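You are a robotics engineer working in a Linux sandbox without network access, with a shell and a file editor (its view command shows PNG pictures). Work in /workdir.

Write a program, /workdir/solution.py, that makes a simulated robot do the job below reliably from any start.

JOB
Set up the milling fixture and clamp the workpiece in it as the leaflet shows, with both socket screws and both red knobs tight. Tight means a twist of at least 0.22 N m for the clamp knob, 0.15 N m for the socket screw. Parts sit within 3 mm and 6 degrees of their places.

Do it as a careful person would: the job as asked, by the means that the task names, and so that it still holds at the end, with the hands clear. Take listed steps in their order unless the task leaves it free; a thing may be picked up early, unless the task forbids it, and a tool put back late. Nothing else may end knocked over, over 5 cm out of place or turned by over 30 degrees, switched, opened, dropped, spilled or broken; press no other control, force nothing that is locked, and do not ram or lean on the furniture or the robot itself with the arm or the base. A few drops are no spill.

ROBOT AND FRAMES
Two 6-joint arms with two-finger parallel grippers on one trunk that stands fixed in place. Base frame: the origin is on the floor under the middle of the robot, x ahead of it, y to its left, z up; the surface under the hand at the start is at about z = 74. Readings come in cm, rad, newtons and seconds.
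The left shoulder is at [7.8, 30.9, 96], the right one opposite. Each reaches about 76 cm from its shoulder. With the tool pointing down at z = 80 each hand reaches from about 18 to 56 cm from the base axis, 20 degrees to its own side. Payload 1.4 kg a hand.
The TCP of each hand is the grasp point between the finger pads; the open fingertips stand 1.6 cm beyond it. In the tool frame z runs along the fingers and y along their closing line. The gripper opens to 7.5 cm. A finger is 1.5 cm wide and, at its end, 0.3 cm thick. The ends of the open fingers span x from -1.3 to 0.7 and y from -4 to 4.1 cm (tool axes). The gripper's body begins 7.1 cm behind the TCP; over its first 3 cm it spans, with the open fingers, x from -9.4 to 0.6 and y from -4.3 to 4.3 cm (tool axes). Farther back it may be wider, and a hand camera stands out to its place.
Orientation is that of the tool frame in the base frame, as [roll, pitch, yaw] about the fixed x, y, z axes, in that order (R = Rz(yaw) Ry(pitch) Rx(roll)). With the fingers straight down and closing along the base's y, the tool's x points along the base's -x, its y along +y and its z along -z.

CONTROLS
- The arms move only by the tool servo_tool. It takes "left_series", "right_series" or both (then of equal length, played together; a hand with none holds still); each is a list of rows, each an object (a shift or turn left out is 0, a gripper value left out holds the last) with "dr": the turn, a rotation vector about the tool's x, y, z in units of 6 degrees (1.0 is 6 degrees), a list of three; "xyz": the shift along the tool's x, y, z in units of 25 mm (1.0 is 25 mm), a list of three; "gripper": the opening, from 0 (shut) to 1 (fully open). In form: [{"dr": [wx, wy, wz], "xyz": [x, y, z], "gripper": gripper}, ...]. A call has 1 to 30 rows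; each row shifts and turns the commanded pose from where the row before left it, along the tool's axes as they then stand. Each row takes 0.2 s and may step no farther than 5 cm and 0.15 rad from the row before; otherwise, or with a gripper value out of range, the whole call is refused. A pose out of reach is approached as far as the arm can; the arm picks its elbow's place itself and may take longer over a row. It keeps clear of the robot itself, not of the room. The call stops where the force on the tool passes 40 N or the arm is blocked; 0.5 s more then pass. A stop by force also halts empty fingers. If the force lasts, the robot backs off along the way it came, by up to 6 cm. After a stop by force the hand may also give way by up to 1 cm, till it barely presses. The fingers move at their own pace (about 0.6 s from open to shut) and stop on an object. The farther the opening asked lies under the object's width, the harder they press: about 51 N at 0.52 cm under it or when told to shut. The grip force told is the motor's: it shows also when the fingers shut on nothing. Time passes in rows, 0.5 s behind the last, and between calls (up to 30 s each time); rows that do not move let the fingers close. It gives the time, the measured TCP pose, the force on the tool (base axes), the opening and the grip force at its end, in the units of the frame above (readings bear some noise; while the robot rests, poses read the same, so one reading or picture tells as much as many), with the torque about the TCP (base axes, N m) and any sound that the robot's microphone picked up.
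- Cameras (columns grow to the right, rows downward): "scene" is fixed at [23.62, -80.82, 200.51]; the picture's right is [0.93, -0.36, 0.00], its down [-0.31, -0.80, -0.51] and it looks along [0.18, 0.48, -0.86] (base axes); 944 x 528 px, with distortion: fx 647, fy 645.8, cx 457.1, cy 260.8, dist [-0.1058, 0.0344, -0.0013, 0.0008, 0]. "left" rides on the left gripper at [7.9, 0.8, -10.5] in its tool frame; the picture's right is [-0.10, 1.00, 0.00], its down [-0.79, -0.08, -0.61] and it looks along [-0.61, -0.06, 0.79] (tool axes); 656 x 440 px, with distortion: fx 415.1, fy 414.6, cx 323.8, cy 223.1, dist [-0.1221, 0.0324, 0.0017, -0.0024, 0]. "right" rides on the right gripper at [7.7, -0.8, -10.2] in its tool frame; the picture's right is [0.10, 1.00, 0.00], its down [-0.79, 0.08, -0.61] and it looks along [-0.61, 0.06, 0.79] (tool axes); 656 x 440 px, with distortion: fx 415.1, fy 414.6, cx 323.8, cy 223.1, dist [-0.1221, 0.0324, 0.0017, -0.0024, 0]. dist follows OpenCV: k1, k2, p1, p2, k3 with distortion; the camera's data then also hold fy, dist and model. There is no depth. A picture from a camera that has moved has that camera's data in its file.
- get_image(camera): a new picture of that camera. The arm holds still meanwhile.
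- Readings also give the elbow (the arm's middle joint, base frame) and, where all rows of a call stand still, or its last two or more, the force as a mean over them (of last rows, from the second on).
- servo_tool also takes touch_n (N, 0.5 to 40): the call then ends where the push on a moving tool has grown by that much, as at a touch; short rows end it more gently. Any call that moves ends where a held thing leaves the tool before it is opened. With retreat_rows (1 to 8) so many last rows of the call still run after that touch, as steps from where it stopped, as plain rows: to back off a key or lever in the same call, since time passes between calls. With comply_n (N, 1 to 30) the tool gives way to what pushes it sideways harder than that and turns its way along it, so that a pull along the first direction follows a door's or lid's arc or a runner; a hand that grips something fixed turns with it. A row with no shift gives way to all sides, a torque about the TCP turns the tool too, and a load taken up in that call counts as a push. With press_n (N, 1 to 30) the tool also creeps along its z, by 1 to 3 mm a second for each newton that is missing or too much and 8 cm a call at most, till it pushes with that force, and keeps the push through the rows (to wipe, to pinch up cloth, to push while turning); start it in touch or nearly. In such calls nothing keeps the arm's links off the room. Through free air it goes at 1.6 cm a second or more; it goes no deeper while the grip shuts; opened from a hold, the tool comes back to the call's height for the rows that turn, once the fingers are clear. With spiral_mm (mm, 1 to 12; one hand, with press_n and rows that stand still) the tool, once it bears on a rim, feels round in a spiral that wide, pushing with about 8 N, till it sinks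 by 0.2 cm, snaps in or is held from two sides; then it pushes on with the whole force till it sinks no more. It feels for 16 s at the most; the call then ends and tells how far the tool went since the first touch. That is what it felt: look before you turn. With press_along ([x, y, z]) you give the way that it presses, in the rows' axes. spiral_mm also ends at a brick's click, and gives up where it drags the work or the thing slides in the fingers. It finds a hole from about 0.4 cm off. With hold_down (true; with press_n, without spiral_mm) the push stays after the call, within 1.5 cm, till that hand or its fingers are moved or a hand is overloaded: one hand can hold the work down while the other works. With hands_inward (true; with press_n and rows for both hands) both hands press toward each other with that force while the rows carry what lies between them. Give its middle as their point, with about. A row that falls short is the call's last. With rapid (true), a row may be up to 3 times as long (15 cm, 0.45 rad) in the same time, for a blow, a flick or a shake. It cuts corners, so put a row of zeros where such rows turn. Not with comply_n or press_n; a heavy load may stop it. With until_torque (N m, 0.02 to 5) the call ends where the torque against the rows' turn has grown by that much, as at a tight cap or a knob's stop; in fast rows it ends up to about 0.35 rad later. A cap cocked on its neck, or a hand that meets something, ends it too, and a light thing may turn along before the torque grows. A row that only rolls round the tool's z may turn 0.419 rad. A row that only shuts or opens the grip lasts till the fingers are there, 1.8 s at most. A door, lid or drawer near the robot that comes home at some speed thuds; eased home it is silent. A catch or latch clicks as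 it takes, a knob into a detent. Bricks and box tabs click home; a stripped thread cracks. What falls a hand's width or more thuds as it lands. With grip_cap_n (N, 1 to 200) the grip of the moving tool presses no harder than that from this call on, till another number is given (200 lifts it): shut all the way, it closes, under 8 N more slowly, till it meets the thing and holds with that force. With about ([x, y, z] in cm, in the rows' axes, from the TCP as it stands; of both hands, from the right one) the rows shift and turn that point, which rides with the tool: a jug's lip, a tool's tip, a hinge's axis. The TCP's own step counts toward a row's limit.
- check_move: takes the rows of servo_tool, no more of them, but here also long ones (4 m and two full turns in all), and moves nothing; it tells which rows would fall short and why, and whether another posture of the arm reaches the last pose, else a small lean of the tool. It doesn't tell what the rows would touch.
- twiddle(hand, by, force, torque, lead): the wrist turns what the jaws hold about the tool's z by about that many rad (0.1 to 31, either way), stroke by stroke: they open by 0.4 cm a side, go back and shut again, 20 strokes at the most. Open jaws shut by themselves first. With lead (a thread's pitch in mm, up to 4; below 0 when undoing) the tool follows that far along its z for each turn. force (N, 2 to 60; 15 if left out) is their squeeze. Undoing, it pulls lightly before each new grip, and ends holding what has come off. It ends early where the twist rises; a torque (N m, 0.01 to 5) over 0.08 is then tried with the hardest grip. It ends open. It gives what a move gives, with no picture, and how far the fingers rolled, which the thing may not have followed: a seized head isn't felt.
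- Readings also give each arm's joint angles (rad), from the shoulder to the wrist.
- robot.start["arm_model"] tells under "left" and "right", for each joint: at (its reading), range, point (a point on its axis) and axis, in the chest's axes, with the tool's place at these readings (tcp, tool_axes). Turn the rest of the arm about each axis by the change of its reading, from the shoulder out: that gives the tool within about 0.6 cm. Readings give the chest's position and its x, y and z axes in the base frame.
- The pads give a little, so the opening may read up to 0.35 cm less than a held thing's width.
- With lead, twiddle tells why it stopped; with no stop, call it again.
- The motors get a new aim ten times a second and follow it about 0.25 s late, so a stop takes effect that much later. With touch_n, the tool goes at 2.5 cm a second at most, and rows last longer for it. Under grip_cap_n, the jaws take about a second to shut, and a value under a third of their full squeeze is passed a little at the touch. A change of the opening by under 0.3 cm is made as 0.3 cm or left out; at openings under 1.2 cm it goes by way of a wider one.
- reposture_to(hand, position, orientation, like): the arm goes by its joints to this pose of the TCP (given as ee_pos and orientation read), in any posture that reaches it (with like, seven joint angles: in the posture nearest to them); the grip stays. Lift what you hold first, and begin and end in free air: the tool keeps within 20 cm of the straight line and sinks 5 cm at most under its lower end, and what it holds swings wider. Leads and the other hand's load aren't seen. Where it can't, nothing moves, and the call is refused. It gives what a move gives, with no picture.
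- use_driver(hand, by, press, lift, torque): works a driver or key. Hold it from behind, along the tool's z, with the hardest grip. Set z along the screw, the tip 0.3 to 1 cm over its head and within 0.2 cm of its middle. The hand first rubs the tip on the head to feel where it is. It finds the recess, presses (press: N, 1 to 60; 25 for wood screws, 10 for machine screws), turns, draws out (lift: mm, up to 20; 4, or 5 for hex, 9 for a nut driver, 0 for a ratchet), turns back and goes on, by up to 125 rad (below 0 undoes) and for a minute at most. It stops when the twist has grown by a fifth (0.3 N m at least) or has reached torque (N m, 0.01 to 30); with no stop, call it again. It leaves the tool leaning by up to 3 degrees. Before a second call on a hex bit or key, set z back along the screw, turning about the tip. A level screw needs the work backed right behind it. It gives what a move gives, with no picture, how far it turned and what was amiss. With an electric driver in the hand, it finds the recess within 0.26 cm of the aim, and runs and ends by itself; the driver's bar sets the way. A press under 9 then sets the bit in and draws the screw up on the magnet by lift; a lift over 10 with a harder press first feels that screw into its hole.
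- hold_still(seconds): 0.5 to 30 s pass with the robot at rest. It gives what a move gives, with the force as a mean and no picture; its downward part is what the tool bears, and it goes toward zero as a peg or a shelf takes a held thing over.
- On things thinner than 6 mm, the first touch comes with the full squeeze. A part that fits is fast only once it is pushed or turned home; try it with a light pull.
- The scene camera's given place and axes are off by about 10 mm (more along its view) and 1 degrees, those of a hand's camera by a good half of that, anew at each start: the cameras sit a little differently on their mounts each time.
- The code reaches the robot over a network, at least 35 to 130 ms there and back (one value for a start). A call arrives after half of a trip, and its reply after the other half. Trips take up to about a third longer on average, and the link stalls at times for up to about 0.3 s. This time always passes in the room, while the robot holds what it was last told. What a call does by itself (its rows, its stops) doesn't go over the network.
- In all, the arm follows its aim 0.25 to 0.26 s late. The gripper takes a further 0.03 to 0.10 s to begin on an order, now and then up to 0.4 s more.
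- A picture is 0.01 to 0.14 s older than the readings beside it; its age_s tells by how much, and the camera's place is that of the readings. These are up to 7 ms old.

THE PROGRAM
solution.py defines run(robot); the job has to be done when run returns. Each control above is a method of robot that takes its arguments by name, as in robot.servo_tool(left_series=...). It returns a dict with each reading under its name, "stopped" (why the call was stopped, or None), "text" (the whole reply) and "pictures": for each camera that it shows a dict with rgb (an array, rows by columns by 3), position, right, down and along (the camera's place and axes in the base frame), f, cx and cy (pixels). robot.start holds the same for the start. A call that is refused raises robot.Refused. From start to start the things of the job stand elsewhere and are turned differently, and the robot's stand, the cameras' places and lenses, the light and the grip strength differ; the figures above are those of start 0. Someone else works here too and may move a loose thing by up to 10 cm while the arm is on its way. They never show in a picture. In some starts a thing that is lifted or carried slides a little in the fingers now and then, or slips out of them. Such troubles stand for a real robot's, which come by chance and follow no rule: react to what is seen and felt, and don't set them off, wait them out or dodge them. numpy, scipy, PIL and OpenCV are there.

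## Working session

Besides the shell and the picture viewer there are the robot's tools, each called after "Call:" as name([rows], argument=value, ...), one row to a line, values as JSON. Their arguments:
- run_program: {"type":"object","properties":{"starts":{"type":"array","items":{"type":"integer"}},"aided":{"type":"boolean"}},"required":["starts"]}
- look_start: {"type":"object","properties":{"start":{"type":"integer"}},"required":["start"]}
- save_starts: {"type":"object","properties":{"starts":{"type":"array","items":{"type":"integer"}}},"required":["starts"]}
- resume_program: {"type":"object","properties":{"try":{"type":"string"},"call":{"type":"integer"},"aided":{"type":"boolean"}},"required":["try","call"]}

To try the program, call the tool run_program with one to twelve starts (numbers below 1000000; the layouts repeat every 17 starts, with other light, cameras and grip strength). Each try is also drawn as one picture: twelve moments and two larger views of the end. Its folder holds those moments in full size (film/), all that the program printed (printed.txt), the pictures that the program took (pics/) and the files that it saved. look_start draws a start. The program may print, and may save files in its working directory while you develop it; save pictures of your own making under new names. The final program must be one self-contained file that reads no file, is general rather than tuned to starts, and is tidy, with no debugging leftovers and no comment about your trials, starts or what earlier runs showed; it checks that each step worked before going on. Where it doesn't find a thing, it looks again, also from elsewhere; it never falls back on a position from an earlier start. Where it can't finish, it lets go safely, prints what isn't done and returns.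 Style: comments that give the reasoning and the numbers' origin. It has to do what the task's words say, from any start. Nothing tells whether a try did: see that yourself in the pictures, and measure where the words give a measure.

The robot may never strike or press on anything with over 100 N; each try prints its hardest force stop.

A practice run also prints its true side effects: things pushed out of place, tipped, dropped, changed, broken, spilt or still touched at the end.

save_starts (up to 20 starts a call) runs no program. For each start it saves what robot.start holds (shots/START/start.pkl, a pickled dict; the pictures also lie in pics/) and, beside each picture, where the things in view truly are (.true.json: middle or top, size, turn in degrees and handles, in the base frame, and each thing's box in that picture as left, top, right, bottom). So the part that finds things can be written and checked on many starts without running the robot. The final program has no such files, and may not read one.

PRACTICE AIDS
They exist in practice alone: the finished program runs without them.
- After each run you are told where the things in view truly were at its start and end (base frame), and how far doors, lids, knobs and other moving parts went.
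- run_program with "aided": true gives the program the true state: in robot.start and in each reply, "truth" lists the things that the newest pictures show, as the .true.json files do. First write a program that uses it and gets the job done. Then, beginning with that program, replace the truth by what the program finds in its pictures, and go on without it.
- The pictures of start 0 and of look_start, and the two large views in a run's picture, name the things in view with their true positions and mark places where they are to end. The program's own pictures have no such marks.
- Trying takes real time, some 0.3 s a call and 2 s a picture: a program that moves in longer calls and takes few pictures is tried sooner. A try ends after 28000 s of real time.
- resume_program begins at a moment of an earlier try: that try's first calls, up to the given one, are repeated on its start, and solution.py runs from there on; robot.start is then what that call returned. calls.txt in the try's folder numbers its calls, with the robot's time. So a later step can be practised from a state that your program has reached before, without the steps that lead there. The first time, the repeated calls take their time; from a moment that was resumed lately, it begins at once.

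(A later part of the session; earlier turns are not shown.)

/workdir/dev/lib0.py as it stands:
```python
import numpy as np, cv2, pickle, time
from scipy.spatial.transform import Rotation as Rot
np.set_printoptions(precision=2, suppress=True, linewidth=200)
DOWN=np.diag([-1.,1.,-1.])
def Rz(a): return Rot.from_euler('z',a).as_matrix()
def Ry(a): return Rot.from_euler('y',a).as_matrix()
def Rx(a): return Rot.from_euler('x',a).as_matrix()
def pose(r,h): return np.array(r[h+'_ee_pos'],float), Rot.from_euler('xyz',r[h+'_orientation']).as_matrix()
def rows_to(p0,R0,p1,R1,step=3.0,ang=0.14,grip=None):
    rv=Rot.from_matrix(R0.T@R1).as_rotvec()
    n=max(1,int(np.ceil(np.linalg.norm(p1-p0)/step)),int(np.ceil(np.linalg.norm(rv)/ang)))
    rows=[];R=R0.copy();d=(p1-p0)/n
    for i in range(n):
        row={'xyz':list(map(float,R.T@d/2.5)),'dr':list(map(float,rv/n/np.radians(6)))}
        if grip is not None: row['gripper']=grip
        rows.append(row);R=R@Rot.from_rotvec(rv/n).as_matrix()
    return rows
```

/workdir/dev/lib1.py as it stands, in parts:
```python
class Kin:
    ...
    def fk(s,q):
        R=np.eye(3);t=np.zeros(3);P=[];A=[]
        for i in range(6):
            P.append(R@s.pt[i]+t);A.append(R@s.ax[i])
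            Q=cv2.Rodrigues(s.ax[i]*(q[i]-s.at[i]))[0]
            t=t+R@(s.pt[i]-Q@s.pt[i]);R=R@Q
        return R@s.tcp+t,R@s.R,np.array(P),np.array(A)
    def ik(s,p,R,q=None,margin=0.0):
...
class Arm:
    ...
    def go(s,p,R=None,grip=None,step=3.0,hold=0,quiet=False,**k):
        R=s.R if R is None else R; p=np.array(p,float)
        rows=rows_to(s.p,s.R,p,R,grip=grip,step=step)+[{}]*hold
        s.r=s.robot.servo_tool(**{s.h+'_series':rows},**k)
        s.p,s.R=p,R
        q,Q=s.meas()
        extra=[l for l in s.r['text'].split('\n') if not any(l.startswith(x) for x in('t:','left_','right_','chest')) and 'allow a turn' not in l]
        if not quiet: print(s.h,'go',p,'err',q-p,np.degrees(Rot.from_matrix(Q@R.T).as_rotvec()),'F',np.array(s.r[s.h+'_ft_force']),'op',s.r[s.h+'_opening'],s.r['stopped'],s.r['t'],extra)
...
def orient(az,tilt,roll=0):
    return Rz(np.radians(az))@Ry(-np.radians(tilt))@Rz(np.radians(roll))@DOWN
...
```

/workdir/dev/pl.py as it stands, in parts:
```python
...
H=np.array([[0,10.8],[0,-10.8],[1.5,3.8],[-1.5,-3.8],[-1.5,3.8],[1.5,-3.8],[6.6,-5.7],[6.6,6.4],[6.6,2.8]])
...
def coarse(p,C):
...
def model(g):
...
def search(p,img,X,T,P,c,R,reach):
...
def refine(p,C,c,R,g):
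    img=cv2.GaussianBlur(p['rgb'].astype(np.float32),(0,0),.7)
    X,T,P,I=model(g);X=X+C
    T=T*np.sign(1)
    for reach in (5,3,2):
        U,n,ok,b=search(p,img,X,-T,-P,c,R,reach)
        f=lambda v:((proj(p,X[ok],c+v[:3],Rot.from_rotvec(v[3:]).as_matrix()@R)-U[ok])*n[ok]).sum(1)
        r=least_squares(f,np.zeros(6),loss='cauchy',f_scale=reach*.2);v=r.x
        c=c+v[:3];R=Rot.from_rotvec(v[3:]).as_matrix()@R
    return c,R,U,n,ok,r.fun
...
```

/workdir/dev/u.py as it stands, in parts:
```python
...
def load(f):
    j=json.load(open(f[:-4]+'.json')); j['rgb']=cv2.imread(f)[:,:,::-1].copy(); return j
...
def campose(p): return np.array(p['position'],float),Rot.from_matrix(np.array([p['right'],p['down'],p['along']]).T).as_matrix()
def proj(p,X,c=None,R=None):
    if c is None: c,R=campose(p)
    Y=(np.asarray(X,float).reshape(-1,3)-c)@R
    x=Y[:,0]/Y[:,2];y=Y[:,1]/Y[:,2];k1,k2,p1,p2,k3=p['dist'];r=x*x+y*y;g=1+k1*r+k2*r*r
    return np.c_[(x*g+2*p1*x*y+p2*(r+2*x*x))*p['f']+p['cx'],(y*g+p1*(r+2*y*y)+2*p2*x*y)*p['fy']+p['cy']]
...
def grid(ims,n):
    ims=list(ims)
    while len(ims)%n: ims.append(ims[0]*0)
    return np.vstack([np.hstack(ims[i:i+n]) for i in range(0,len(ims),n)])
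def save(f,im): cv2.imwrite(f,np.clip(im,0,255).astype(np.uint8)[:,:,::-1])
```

View /workdir/v/a.png

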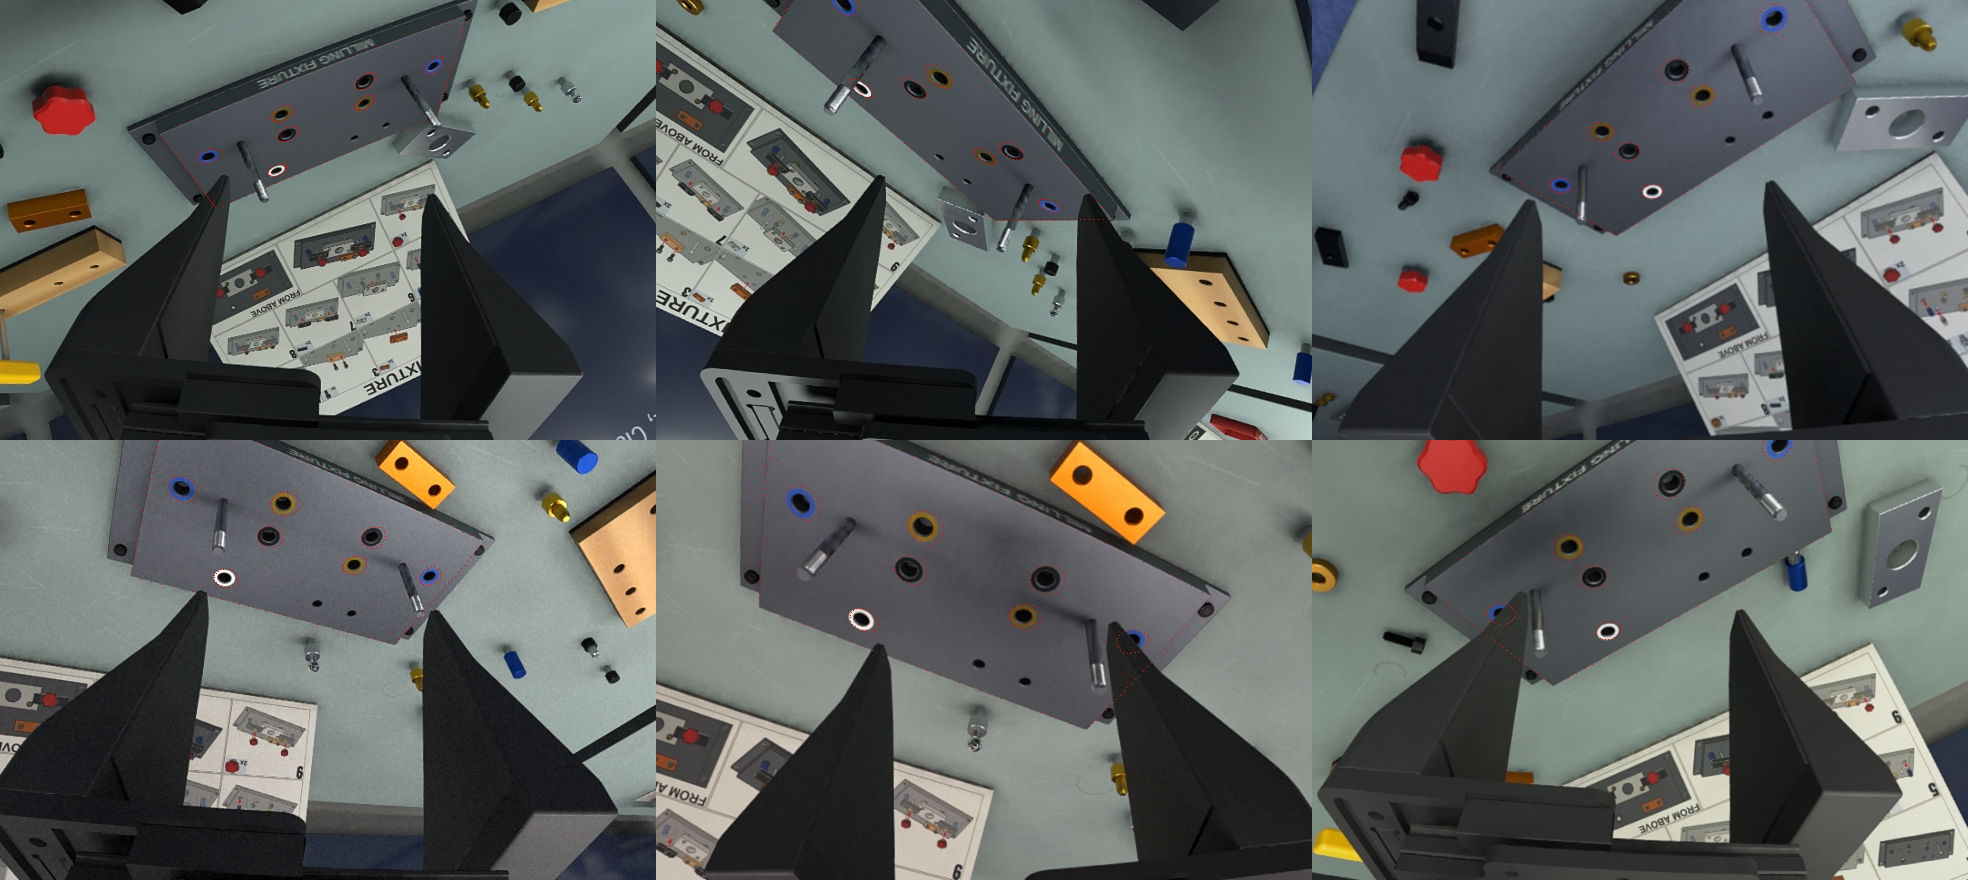

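```bash
cd /workdir; cat > dev/ba.py <<'EOF'
from pl import *
D=pickle.load(open('dev/D.pkl','rb'))
g=np.r_[H.ravel(),.9,-5,9,-13,13]
D2=D[::2]
for d in D2: d['p']=load(d['f']); d['img']=cv2.GaussianBlur(d['p']['rgb'],(0,0),.7); d['p']['rgb']=None
for it,reach in enumerate((6,6,6,5,5,4,4,3,3,2,2,2)):
    X,T,P,I=model(g); dX=[(model(g+1e-3*e)[0]-X) for e in np.eye(len(g))]
    A=np.zeros((len(g),)*2);B=np.zeros(len(g));S=[];tot=[]
    for d in D2:
        p,c,R,C=d['p'],d['c'],d['R'],d['C']
        U,n,ok,b=search(p,d['img'].astype(np.float32),X+C,T,-P,c,R,reach)
        u0=proj(p,X+C,c,R); r=((u0-U)*n).sum(1)
        Jp=np.array([((proj(p,X+C,c+1e-4*e[:3],Rot.from_rotvec(1e-4*e[3:]).as_matrix()@R)-u0)*n).sum(1)/1e-4 for e in np.eye(6)]).T
        Jg=np.array([((proj(p,X+C+x,c,R)-u0)*n).sum(1)/1e-3 for x in dX]).T
        w=ok/(1+(r/(reach*.25))**2); 
        Hpp=np.linalg.inv(Jp.T*w@Jp+1e-3*np.eye(6));Hpg=Jp.T*w@Jg
        A+=Jg.T*w@Jg-Hpg.T@Hpp@Hpg; B+=Jg.T@(w*r)-Hpg.T@Hpp@(Jp.T@(w*r)); S.append((Hpp,Hpg,Jp.T@(w*r))); tot.append(((np.abs(r)<.5)&ok).sum())
    pri=np.ones(len(g))*1e-2; pri[:4]=1e9
    dg=-np.linalg.solve(A+np.diag(pri),B); g=g+dg
    for d,(Hpp,Hpg,bp) in zip(D2,S):
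        v=-Hpp@(bp+Hpg@dg); d['c']=d['c']+v[:3]; d['R']=Rot.from_rotvec(v[3:]).as_matrix()@d['R']
    print(np.mean(tot).round(),np.round(g,3))
EOF
cd dev; cd ..; PYTHONPATH=dev python3 dev/ba.py | tail -4
```

```text
Traceback (most recent call last):
  File "/workdir/dev/ba.py", line 1, in <module>
    from pl import *
  File "/workdir/dev/pl.py", line 2, in <module>
    from u import *
  File "/workdir/dev/u.py", line 1, in <module>
    import numpy as np, cv2, json, pickle, glob
ModuleNotFoundError: No module named 'cv2'
```

```bash
cd /workdir; python3 dev/ba.py | tail -4
```

```text
162.0 [ -0.    10.8    0.   -10.8    1.49   3.8   -1.51  -3.8   -1.46   3.78   1.54  -3.82   6.59  -5.8    6.6    6.4    6.6    2.8    0.56  -5.03   8.96 -12.95  12.98]
165.0 [ -0.    10.8    0.   -10.8    1.49   3.8   -1.51  -3.8   -1.45   3.78   1.55  -3.82   6.59  -5.8    6.6    6.4    6.6    2.8    0.56  -5.03   8.96 -12.95  12.97]
167.0 [ -0.    10.8    0.   -10.8    1.49   3.8   -1.51  -3.8   -1.44   3.78   1.55  -3.82   6.59  -5.8    6.6    6.4    6.6    2.8    0.56  -5.02   8.96 -12.95  12.97]
168.0 [ -0.    10.8    0.   -10.8    1.49   3.8   -1.51  -3.8   -1.44   3.78   1.55  -3.82   6.59  -5.8    6.6    6.4    6.6    2.8    0.56  -5.02   8.95 -12.95  12.97]
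```

```bash
cd /workdir; sed -i 's/X+C,T,-P,/X+C,T,P,/' dev/ba.py; sed -i 's/search(p,img,X,-T,-P,/search(p,img,X,-T,-P,/' dev/pl.py; cp dev/ba.py /tmp/b.py; python3 dev/ba.py | tail -1; sed -i 's/X+C,T,P,/X+C,-T,P,/; s/H.ravel(),.9,/H.ravel(),1.0,/' dev/ba.py;  python3 dev/ba.py | tail -1;sed -i 's/X+C,-T,P,/X+C,T,-P,/' dev/ba.py;  python3 dev/ba.py | tail -1
```

```text
210.0 [ -0.    10.8    0.   -10.8    1.5    3.8   -1.5   -3.8   -1.5    3.8    1.5   -3.81   6.58  -5.8    6.6    6.4    6.6    2.8    0.86  -5.01   8.93 -12.94  12.97]
168.0 [ -0.    10.8    0.   -10.8    1.49   3.8   -1.51  -3.8   -1.44   3.78   1.55  -3.82   6.59  -5.8    6.6    6.4    6.6    2.8    0.56  -5.02   8.95 -12.95  12.97]
168.0 [ -0.    10.8    0.   -10.8    1.49   3.8   -1.51  -3.8   -1.44   3.78   1.55  -3.82   6.59  -5.8    6.6    6.4    6.6    2.8    0.56  -5.02   8.95 -12.95  12.97]
```

```bash
cd /workdir; cat > dev/pose.py <<'EOF'
from pl import *
H[6]=[6.6,-5.8]
g=np.r_[H.ravel(),.86,-4.99,8.95,-12.96,12.96]
def fitpose(p,C,c,R):
    img=cv2.GaussianBlur(p['rgb'].astype(np.float32),(0,0),.7)
    X,T,P,I=model(g)
    for reach in (6,6,5,4,3,3,2,2,2):
        U,n,ok,b=search(p,img,X+C,T,P,c,R,reach)
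        u0=proj(p,X+C,c,R); r=((u0-U)*n).sum(1)
        J=np.array([((proj(p,X+C,c+1e-4*e[:3],Rot.from_rotvec(1e-4*e[3:]).as_matrix()@R)-u0)*n).sum(1)/1e-4 for e in np.eye(6)]).T
        w=ok/(1+(r/(reach*.25))**2); A=J.T*w@J
        v=-np.linalg.solve(A+1e-3*np.eye(6),J.T@(w*r)); c=c+v[:3];R=Rot.from_rotvec(v[3:]).as_matrix()@R
    return c,R,A,((np.abs(r)<.5)&ok).sum(),ok.sum()
if __name__=='__main__':
    D=pickle.load(open('dev/D.pkl','rb'))
    for d in D:
        p=load(d['f']); d['c'],d['R'],d['A'],d['good'],d['n']=fitpose(p,d['C'],*coarse(p,d['C']))
    print(np.array([d['good']/d['n'] for d in D]))
    pickle.dump(D,open('dev/D2.pkl','wb'))
EOF
python3 dev/pose.py
cat > dev/kid.py <<'EOF'
from u import *
exec(open('dev/lib0.py').read());exec(open('dev/lib1.py').read())
D=pickle.load(open('dev/D2.pkl','rb'))
DATA={}
for s in (0,1,6):
  m,chest,log=pickle.load(open(f'runs/006_start{s}/log.pkl','rb'))
  for h in ('right','left'):
    kin=Kin(m[h],np.array(chest)); S=[d for d in D if d['s']==s and d['l']['h']==h and d['good']/d['n']>.72]
    for d in S:
        r=d['l']['r']; pm,Rm=pose(r,h); d['q']=kin.ik(pm,Rm,np.array(r[h+'_joint angles'])[kin.k])[0]; d['qc']=kin.ik(d['l']['p'],d['l']['R'],d['q'])[0]
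        c0,R0=campose(d['l']['pic']); d['tc']=Rm.T@(c0-pm); d['Rc']=Rm.T@R0; d['raw']=np.r_[d['c']-c0,np.degrees(Rot.from_matrix(d['R']@R0.T).as_rotvec())]
    DATA[s,h]=(kin,S)
    print(s,h,len(S),'raw',np.mean([d['raw'] for d in S],0),np.std([d['raw'] for d in S],0),S[0]['tc'],np.std([d['tc'] for d in S],0))
pickle.dump({k:v[1] for k,v in DATA.items()},open('dev/D3.pkl','wb'))
EOF
python3 dev/kid.py
```

```text
[0.87 0.96 0.91 0.96 0.99 0.98 0.92 0.9  0.93 0.95 0.9  0.93 0.87 0.46 0.94 0.97 0.87 0.88 0.87 0.89 0.91 0.96 0.92 0.96 0.97 0.98 0.84 0.97 0.91 0.91 0.94 0.93 0.89 0.89 0.88 0.89 0.94 0.83 0.97
 0.97 0.83 0.97 0.99 0.98 0.97 0.89 0.93 0.87 0.85 0.81 0.84 0.92 0.92 0.8  0.76 0.83 0.76 0.8  0.89 0.92 0.74 0.9  0.73 0.93 0.94 0.9  0.74 0.87 0.82 0.82 0.86 0.85 0.77 0.76 0.67 0.95 0.72 0.94
 0.92 0.84 0.92 0.75 0.84 0.81 0.83 0.91 0.87 0.81 0.87 0.96 0.91 0.96 0.94 0.93 0.92 0.86 0.86 0.74 0.93 0.89 0.68 0.89 0.88 0.75 0.95 0.9  0.94 0.99 0.92 0.89 0.89 0.76 0.79 0.9  0.93 0.85 0.84
 0.85 0.97 0.98 0.94 0.94 0.95 0.92 0.91 0.91 0.97 0.95 0.94 0.93 0.96 0.96 0.9  0.86 0.95 0.83 0.93 0.93 0.94 0.92 0.9  0.98 0.97 0.85 0.95 0.87 0.93 0.93 0.95 0.95 0.81 0.95 0.95 0.82 0.83 0.83
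 0.95 0.96 0.79 0.94 0.93 0.93 0.88 0.89 0.96 0.85 0.79 0.92 0.97 0.82 0.89 0.91 0.9  0.97 0.92 0.8  0.8  0.85 0.83 0.96 0.89 0.96 0.96 0.95 0.82 0.94 0.81 0.83 0.9  0.74 0.91 0.86 0.86 0.96 0.91
 0.95 0.79 0.81 0.91 0.95 0.95 0.76 0.73 0.82 0.92 0.9  0.94 0.94 0.94 0.93 0.97 0.95 0.96 0.85 0.94 0.77 0.95 0.94 0.95 0.94 0.94 0.86 0.85 0.8  0.95 0.79 0.8  0.79 0.7  0.88 0.92 0.76 0.76 0.79
 0.91 0.89 0.8  0.69 0.92 0.95 0.93 0.77 0.75 0.81 0.87 0.87 0.92 0.9  0.9  0.82 0.95 0.88 0.86 0.82 0.82 0.95 0.85 0.82 0.75 0.76 0.92 0.9  0.77 0.88 0.77 0.81 0.8 ]
0 right 44 raw [-1.31 -0.63  1.08  0.26 -0.92  0.4 ] [0.46 0.56 0.17 0.27 0.55 0.21] [  7.68  -0.75 -10.13] [0.02 0.02 0.02]
0 left 41 raw [ 0.07  0.21 -1.13 -0.91  2.47 -0.22] [0.3  0.25 0.38 0.36 0.26 0.38] [  7.9    0.8  -10.47] [0.04 0.03 0.02]
1 right 44 raw [ 0.33  0.2   0.18 -0.98 -0.45  0.78] [0.23 0.33 0.15 0.2  0.35 0.15] [  7.97  -0.72 -10.44] [0.03 0.03 0.02]
1 left 45 raw [-0.5  -0.35 -0.76 -1.09  0.17  1.18] [0.49 0.4  0.35 0.31 0.41 0.26] [  7.95   0.8  -10.48] [0.03 0.04 0.02]
6 right 45 raw [-0.09 -0.26  0.94  1.47  2.48 -2.21] [0.46 0.2  0.39 0.38 0.27 0.43] [  7.94  -0.75 -10.46] [0.02 0.03 0.02]
6 left 42 raw [-1.15 -0.6   0.82 -2.73 -2.87  1.66] [0.33 0.3  0.26 0.55 0.31 0.19] [  8.08   0.75 -10.43] [0.04 0.04 0.02]
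```

```bash
cd /workdir; cat > dev/kid2.py <<'EOF'
from u import *
exec(open('dev/lib0.py').read());exec(open('dev/lib1.py').read())
DATA=pickle.load(open('dev/D3.pkl','rb'))
def grav(kin,q):
    p,R,P,A=kin.fk(q)
    pts=[(P[1]+P[2])/2,(P[2]+P[3])/2,P[3]*.5+P[4]*.5,P[5]*.5+p*.5]; ms=[1.4,1.0,.8,.9]; first=[1,2,3,5]
    return np.array([sum(m*np.cross(x-P[j],[0,0,-.0981])@A[j] for x,m,f in zip(pts,ms,first) if f>=j) for j in range(6)])
for (s,h),S in DATA.items():
    m,chest,log=pickle.load(open(f'runs/006_start{s}/log.pkl','rb')); kin=Kin(m[h],np.array(chest))
    tc=np.mean([d['tc'] for d in S],0);Rc=Rot.from_matrix([d['Rc'] for d in S]).mean().as_matrix()
    for d in S: d['g']=grav(kin,d['q']); d['L']=np.linalg.cholesky(np.linalg.inv(np.linalg.inv(d['A']+1e-3*np.eye(6))*.5+np.diag([.02]*3+[.0005]*3)**2)).T
    def errs(v):
        out=[]
        for d in S:
            q=d['q']+v[:6]*.03+v[15:21]*.005*d['g']*[0,1,1,3,3,3]+v[21:27]*.003*np.sign(d['qc']-d['q'])+v[27:33]*.02*(d['q']-kin.at)+v[33:39]*.003*np.tanh(d['g']/.05)
            p,R,_,_=kin.fk(q)
            c=p+R@(tc+v[6:9]*.4)-v[12:15]*[1,1,.3];Q=R@Rc@cv2.Rodrigues(v[9:12]*.01)[0]
            out.append(np.r_[c-d['c'],cv2.Rodrigues(Q@d['R'].T)[0].ravel()])
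        return np.array(out)
    print(s,h)
    for name,idx in (('off',range(15)),('+grav',range(21)),('+back',range(27)),('+scale',range(33)),('+gsign',range(39))):
        idx=list(idx)
        def full(x): v=np.zeros(39);v[idx]=x;return v
        f=lambda x:np.r_[np.concatenate([d['L']@e for d,e in zip(S,errs(full(x)))]),x]
        r=least_squares(f,np.zeros(len(idx)),loss='soft_l1',f_scale=2);v=full(r.x);E=errs(v)
        # error at the plate centre
        ec=np.array([e[:3]+np.cross(e[3:],d['C']-d['c']) for e,d in zip(E,S)])
        print('  ',name,round(r.cost),'cam mm',10*E[:,:3].std(0),'deg',np.degrees(E[:,3:].std(0)),'at plate mm',10*ec.std(0))
        if name in('+back','+gsign'): print('      off',v[:6]*30,'he',v[6:9]*4,v[9:12]*10,'pl',v[12:15]*[10,10,3],'\n      g',v[15:21]*5*[0,1,1,3,3,3],'bk',v[21:27]*3,'sc',v[27:33]*20,'gs',v[33:39]*3)
EOF
time python3 dev/kid2.py
```

```text
0 right
   off 392 cam mm [0.69 0.87 0.53] deg [0.11 0.15 0.14] at plate mm [0.42 0.76 0.51]
   +grav 370 cam mm [0.67 0.87 0.54] deg [0.1  0.14 0.14] at plate mm [0.38 0.77 0.45]
   +back 133 cam mm [0.49 0.69 0.48] deg [0.08 0.1  0.08] at plate mm [0.37 0.49 0.28]
      off [ -6.11  -6.2   -0.37 -29.13  -7.9  -13.95] he [ 10.13  -1.64 -15.67] [12.28 -6.25 -5.75] pl [ 7.36 -1.34 -1.2 ] 
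      g [ 0.    0.67  0.39  1.73  0.11 -0.75] bk [-2.61 -1.04 -0.5  -0.75 -1.88 -0.84] sc [0. 0. 0. 0. 0. 0.] gs [0. 0. 0. 0. 0. 0.]
   +scale 128 cam mm [0.51 0.69 0.46] deg [0.08 0.1  0.08] at plate mm [0.37 0.49 0.26]
   +gsign 128 cam mm [0.51 0.69 0.46] deg [0.08 0.1  0.08] at plate mm [0.37 0.48 0.26]
      off [ -6.07 -10.39  -4.63 -26.04  -7.88 -13.63] he [ 10.14  -1.63 -15.83] [11.62 -6.36 -5.73] pl [ 7.49 -1.27 -0.82] 
      g [ 0.    1.38  0.63 -1.72 -3.82 21.05] bk [-2.61 -1.02 -0.5  -0.75 -1.87 -0.82] sc [-0.25 -5.11  1.03 -1.69 -1.49  0.87] gs [ 0.    0.01  0.16 -0.34  0.18 -0.83]
0 left
   off 586 cam mm [1.   1.21 0.87] deg [0.16 0.19 0.18] at plate mm [0.75 0.97 0.87]
   +grav 575 cam mm [0.97 1.22 0.89] deg [0.17 0.17 0.18] at plate mm [0.76 0.94 0.87]
   +back 266 cam mm [0.78 0.88 0.85] deg [0.14 0.13 0.13] at plate mm [0.44 0.56 0.63]
      off [-19.63   2.57   8.93   5.64 -41.74  -3.63] he [-1.08 -4.52  9.29] [ 0.11 -6.89 -0.86] pl [-0.15 -2.44 -1.12] 
      g [-0.    0.36 -0.09  3.98 -3.19 -4.27] bk [-3.02 -1.33 -0.15 -0.31 -2.06 -1.02] sc [0. 0. 0. 0. 0. 0.] gs [0. 0. 0. 0. 0. 0.]
   +scale 248 cam mm [0.67 0.89 0.87] deg [0.14 0.13 0.13] at plate mm [0.41 0.51 0.63]
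   +gsign 247 cam mm [0.66 0.88 0.86] deg [0.14 0.13 0.12] at plate mm [0.41 0.51 0.63]
      off [-22.21 -23.95  26.67   7.39 -41.08  -2.86] he [-1.09 -4.51  8.64] [ 1.49 -6.7  -1.09] pl [-1.25 -2.16  1.62] 
      g [-0.    3.25 -3.2   3.1   1.71 -5.33] bk [-3.13 -1.37 -0.2  -0.39 -2.17 -1.08] sc [  3.42 -21.93  -3.59  -5.9    8.93   0.6 ] gs [ 0.   -0.22  0.22  0.06  0.44  0.87]
1 right
   off 544 cam mm [1.18 1.04 0.86] deg [0.15 0.23 0.15] at plate mm [0.8  0.89 0.8 ]
   +grav 523 cam mm [1.18 1.03 0.84] deg [0.14 0.22 0.14] at plate mm [0.77 0.91 0.75]
   +back 133 cam mm [0.9  0.75 0.72] deg [0.14 0.2  0.1 ] at plate mm [0.3  0.27 0.36]
      off [ -4.02 -10.17   5.75   3.62  10.15 -19.83] he [-5.76  1.41 -1.94] [-4.46  3.8  -1.24] pl [ 0.37 -4.11  1.57] 
      g [ 0.    0.77 -0.16  1.08  5.55  1.51] bk [-3.07 -1.43 -0.34 -0.19 -1.9  -1.12] sc [0. 0. 0. 0. 0. 0.] gs [0. 0. 0. 0. 0. 0.]
   +scale 126 cam mm [0.9  0.72 0.73] deg [0.14 0.2  0.09] at plate mm [0.28 0.25 0.36]
   +gsign 125 cam mm [0.91 0.71 0.73] deg [0.14 0.2  0.09] at plate mm [0.28 0.25 0.36]
      off [ -3.06 -26.07  17.22   4.17  10.48 -19.27] he [-5.84  1.45 -1.41] [-4.74  3.67 -1.15] pl [-0.02 -3.93  1.73] 
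      g [ 0.    2.53 -1.96  1.05  3.23 14.8 ] bk [-3.12 -1.38 -0.27 -0.14 -1.95 -1.12] sc [  1.93 -12.58  -0.53  -1.48  -2.38  -0.31] gs [ 0.   -0.37  0.16 -0.05 -0.09 -1.33]
1 left
   off 547 cam mm [0.93 0.92 0.65] deg [0.12 0.2  0.17] at plate mm [0.76 1.   0.58]
   +grav 523 cam mm [0.9  0.91 0.67] deg [0.12 0.18 0.17] at plate mm [0.71 0.98 0.58]
   +back 161 cam mm [0.7  0.52 0.62] deg [0.09 0.16 0.08] at plate mm [0.49 0.42 0.35]
      off [-10.37 -10.62   1.7   -8.77 -20.77  18.27] he [ 1.99 -6.68  6.65] [-0.46  7.31  8.77] pl [ 3.04 -0.75  0.56] 
      g [-0.    0.78  0.31  4.76  6.48 -2.57] bk [-2.82 -1.37 -0.69 -0.45 -1.84 -0.8 ] sc [0. 0. 0. 0. 0. 0.] gs [0. 0. 0. 0. 0. 0.]
   +scale 148 cam mm [0.66 0.54 0.64] deg [0.09 0.15 0.08] at plate mm [0.4  0.41 0.4 ]
   +gsign 144 cam mm [0.66 0.53 0.63] deg [0.09 0.15 0.07] at plate mm [0.39 0.39 0.39]
      off [-10.01 -21.53  13.99 -12.87 -20.66  18.45] he [ 1.86 -6.81  5.78] [-1.55  7.93  8.51] pl [ 2.13 -0.41  2.16] 
      g [ -0.     2.01  -1.51   5.21  -4.58 -11.38] bk [-2.82 -1.34 -0.65 -0.43 -1.87 -0.75] sc [ -0.13 -12.82  -4.74  -3.48  -5.65   0.98] gs [-0.   -0.22  0.04  4.25  0.75  1.66]
6 right
   off 584 cam mm [0.67 1.01 0.71] deg [0.14 0.13 0.17] at plate mm [0.58 0.9  0.84]
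   +grav 575 cam mm [0.71 0.99 0.72] deg [0.13 0.14 0.17] at plate mm [0.57 0.89 0.82]
   +back 178 cam mm [0.43 0.75 0.56] deg [0.12 0.1  0.12] at plate mm [0.33 0.35 0.32]
      off [-19.67   0.18  -0.29  20.51 -43.02  32.31] he [-1.26  2.89 -9.98] [-4.28 -7.98 -4.68] pl [-3.98  1.04  0.24] 
      g [ 0.    0.23  1.33 -4.79 -4.64  0.06] bk [-3.04 -1.59 -0.19 -0.03 -2.18 -0.29] sc [0. 0. 0. 0. 0. 0.] gs [0. 0. 0. 0. 0. 0.]
   +scale 174 cam mm [0.44 0.74 0.56] deg [0.12 0.09 0.12] at plate mm [0.32 0.35 0.32]
   +gsign 173 cam mm [0.43 0.73 0.56] deg [0.12 0.09 0.11] at plate mm [0.32 0.34 0.32]
      off [-19.34  -4.63  -1.19  20.27 -43.25  32.31] he [-1.14  2.93 -9.34] [-2.95 -8.34 -4.48] pl [-3.91  1.25 -0.14] 
      g [ 0.    0.67  1.43 -3.25  6.3  16.25] bk [-3.1  -1.63 -0.24 -0.05 -2.27 -0.34] sc [ 3.29 -1.05  1.71  1.45  8.29  0.25] gs [ 0.   -0.1   0.02  0.17 -0.44 -1.  ]
6 left
   off 537 cam mm [0.85 1.1  1.  ] deg [0.18 0.19 0.16] at plate mm [0.8  1.14 0.72]
   +grav 523 cam mm [0.86 1.11 1.02] deg [0.19 0.18 0.16] at plate mm [0.76 1.1  0.75]
   +back 298 cam mm [0.72 0.84 1.06] deg [0.18 0.16 0.12] at plate mm [0.75 0.74 0.62]
      off [ -4.24   3.84   2.22 -65.31  -1.72  24.39] he [-4.62 -1.53 -5.92] [-3.    6.83  3.1 ] pl [19.87 -3.62 -2.64] 
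      g [-0.    0.24 -2.26  5.12 -0.32  5.91] bk [-2.53 -0.51  0.19 -0.04 -1.57 -0.25] sc [0. 0. 0. 0. 0. 0.] gs [0. 0. 0. 0. 0. 0.]
   +scale 284 cam mm [0.71 0.79 1.04] deg [0.18 0.15 0.12] at plate mm [0.68 0.72 0.57]
   +gsign 283 cam mm [0.71 0.79 1.03] deg [0.18 0.15 0.12] at plate mm [0.68 0.72 0.58]
      off [ -3.92  25.03  -0.7  -72.76  -1.76  24.04] he [-4.33 -1.55 -5.49] [-2.94  7.1   3.38] pl [20.89 -4.76 -7.21] 
      g [ -0.    -1.18  -1.56  15.33   3.39 -25.36] bk [-2.45 -0.56  0.08 -0.16 -1.49 -0.13] sc [-4.52  8.77  4.7  13.92 -0.35 -1.31] gs [-0.    0.25 -0.08 -0.37 -0.11  1.25]
real	1m24.656s
user	1m46.327s
sys	0m0.054s
```

```bash
cd /workdir
cat dev/lib0.py dev/lib1.py > solution.py; cat >> solution.py <<'EOF'
def run(robot):
    a=Arm(robot,'right');b=Arm(robot,'left')
    log=[]
    def rec(tag):
        pic=b.pic(); log.append(dict(tag=tag,pic={k:v for k,v in pic.items() if k!='rgb'},ra={k:v for k,v in a.r.items() if k!='pictures'},rb={k:v for k,v in b.r.items() if k!='pictures'}))
    a.go([38,-20,93],orient(0,0))
    b.go([32,25,98],orient(-30,40))
    b.go([36,5,99],orient(-80,66))
    for roll in (0,45,90,0,-45,-90):
        a.go([38,-17,92],orient(0,0,roll),hold=2); rec(roll)
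    a.go([38,-17,93],orient(0,0,0))
    for g in (1,0):
        a.go([37,-5,94],orient(0,0,0),grip=g,hold=4); rec(g)
    a.go([37,-5,94],orient(0,0,-30),grip=.3,hold=4); rec(g)
    a.go([37,-5,94],orient(0,0,30),grip=.3,hold=4); rec(g)
    pickle.dump((robot.start['arm_model'],robot.start['chest position'],log),open('log.pkl','wb'))
EOF
```

```text
(no output)
```

Call:
run_program(starts=[0])

```text
start 0: the program ran to its end; ended at 32 s after 24 calls; force stops 0; side effects: none; picture: runs/007_start0/film.png
truly, at the start (base frame, cm): rest button middle [56.0, 19.0, 75.2], turned -86.0 degrees; rest button middle [43.6, 13.3, 75.2], turned -178.0 degrees; shoulder pin middle [61.1, 23.4, 75.9], turned 106.0 degrees; shoulder pin middle [54.6, 13.0, 75.9], turned 173.0 degrees; heel post middle [32.3, 36.0, 76.1], turned 127.0 degrees; heel post middle [37.0, 10.3, 76.1], turned -26.0 degrees; tooling ball middle [62.5, 30.4, 76.1], turned -54.0 degrees; aluminum workpiece middle [62.9, 9.9, 74.9], turned -131.0 degrees; strap clamp middle [31.6, -9.9, 74.6], turned 115.0 degrees; thick washer middle [56.5, -53.5, 74.4], turned 152.0 degrees; strap clamp middle [34.8, -43.7, 74.6], turned 113.0 degrees; thick washer middle [65.0, -24.8, 74.4], turned -133.0 degrees; setting block middle [46.4, -30.0, 74.8], turned 67.0 degrees; clamp knob middle [36.5, -22.0, 75.2], turned 49.0 degrees; clamp knob middle [44.1, -41.9, 75.2], turned -138.0 degrees; socket screw middle [37.9, -29.4, 74.5], turned -153.0 degrees
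truly, at the end (base frame, cm): rest button middle [56.0, 19.0, 75.2], turned -86.0 degrees; rest button middle [43.6, 13.3, 75.2], turned -178.0 degrees; shoulder pin middle [61.1, 23.4, 75.9], turned 106.0 degrees; shoulder pin middle [54.6, 13.0, 75.9], turned 173.0 degrees; heel post middle [32.3, 36.0, 76.1], turned 127.0 degrees; heel post middle [37.0, 10.3, 76.1], turned -26.0 degrees; tooling ball middle [62.5, 30.4, 76.1], turned -54.0 degrees; aluminum workpiece middle [62.9, 9.9, 74.9], turned -131.0 degrees; strap clamp middle [31.6, -9.9, 74.6], turned 115.0 degrees; thick washer middle [56.5, -53.5, 74.4], turned 152.0 degrees; strap clamp middle [34.8, -43.7, 74.6], turned 113.0 degrees; thick washer middle [65.0, -24.8, 74.4], turned -133.0 degrees; setting block middle [46.4, -30.0, 74.8], turned 67.0 degrees; clamp knob middle [36.5, -22.0, 75.2], turned 49.0 degrees; clamp knob middle [44.1, -41.9, 75.2], turned -138.0 degrees; socket screw middle [37.9, -29.4, 74.5], turned -153.0 degrees
right go [ 38. -20.  93.] err [-0.27  0.    0.89] [-0.38 -0.8  -0.72] F [-0.3 -0.6  0.5] op 7.5 None 1.7 []
left go [32. 25. 98.] err [-0.64  0.62 -0.36] [1.51 2.58 0.19] F [1.4 0.6 0.1] op 7.5 None 3.6 []
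left go [36.  5. 99.] err [-0.68  0.98 -1.1 ] [1.91 2.79 2.4 ] F [-1.4  0.2  0. ] op 7.5 None 5.6 []
right go [ 38. -17.  92.] err [-0.66 -0.55  0.44] [-0.67  0.46  0.32] F [-1.6 -0.6 -0.6] op 7.5 None 6.9 []
right go [ 38. -17.  92.] err [-0.31 -0.44  0.33] [-0.71  0.27 -1.3 ] F [0.3 0.3 1.1] op 7.5 None 9.2 []
right go [ 38. -17.  92.] err [-0.04 -0.38 -0.54] [-1.3   1.2  -1.34] F [2.1 1.4 0.3] op 7.5 None 11.4 []
right go [ 38. -17.  92.] err [0.11 0.05 0.25] [-0.2  -1.2   1.01] F [-0.9 -0.5 -0.9] op 7.5 None 14.8 []
right go [ 38. -17.  92.] err [-0.12 -0.1  -0.62] [-1.01  1.72  1.2 ] F [ 2.2  0.7 -0.3] op 7.5 None 17.0 []
right go [ 38. -17.  92.] err [-0.15 -0.12 -0.6 ] [-1.04  1.52  0.86] F [1.1 0.2 0.1] op 7.5 None 19.2 []
right go [ 38. -17.  93.] err [ 0.11 -0.16  0.17] [-0.06 -1.49 -2.5 ] F [-2.3 -1.1 -0.1] op 7.5 None 22.2 []
right go [37. -5. 94.] err [-0.05 -0.17  0.43] [ 0.38 -1.2   0.61] F [-2.4 -2.1 -1.5] op 7.5 None 24.6 []
right go [37. -5. 94.] err [ 0.01 -0.09  0.43] [ 0.33 -1.09  0.61] F [-2.8 -2.2 -0.9] op 0.0 None 26.6 []
right go [37. -5. 94.] err [-0.25 -0.11 -0.85] [-1.36  1.5   0.98] F [2.6 2.2 0.5] op 2.2 None 28.8 []
right go [37. -5. 94.] err [ 0.26 -0.16  0.39] [ 0.65 -1.34 -1.09] F [-1.7 -1.5 -0.8] op 2.2 None 31.8 []
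```

```bash
cd /workdir; python3 -c "
import sys; sys.path.insert(0,'dev')
from u import *
fs=sorted(glob.glob('runs/007_start0/pics/*left.png'))[1:]
ims=[255*(load(f)['rgb'][::-1,::-1]/255)**.6 for f in fs]
save('v/a.png',grid([ims[i] for i in (0,1,2,4,5,6,7,8,9)],3))
"
```

```text
(no output)
```

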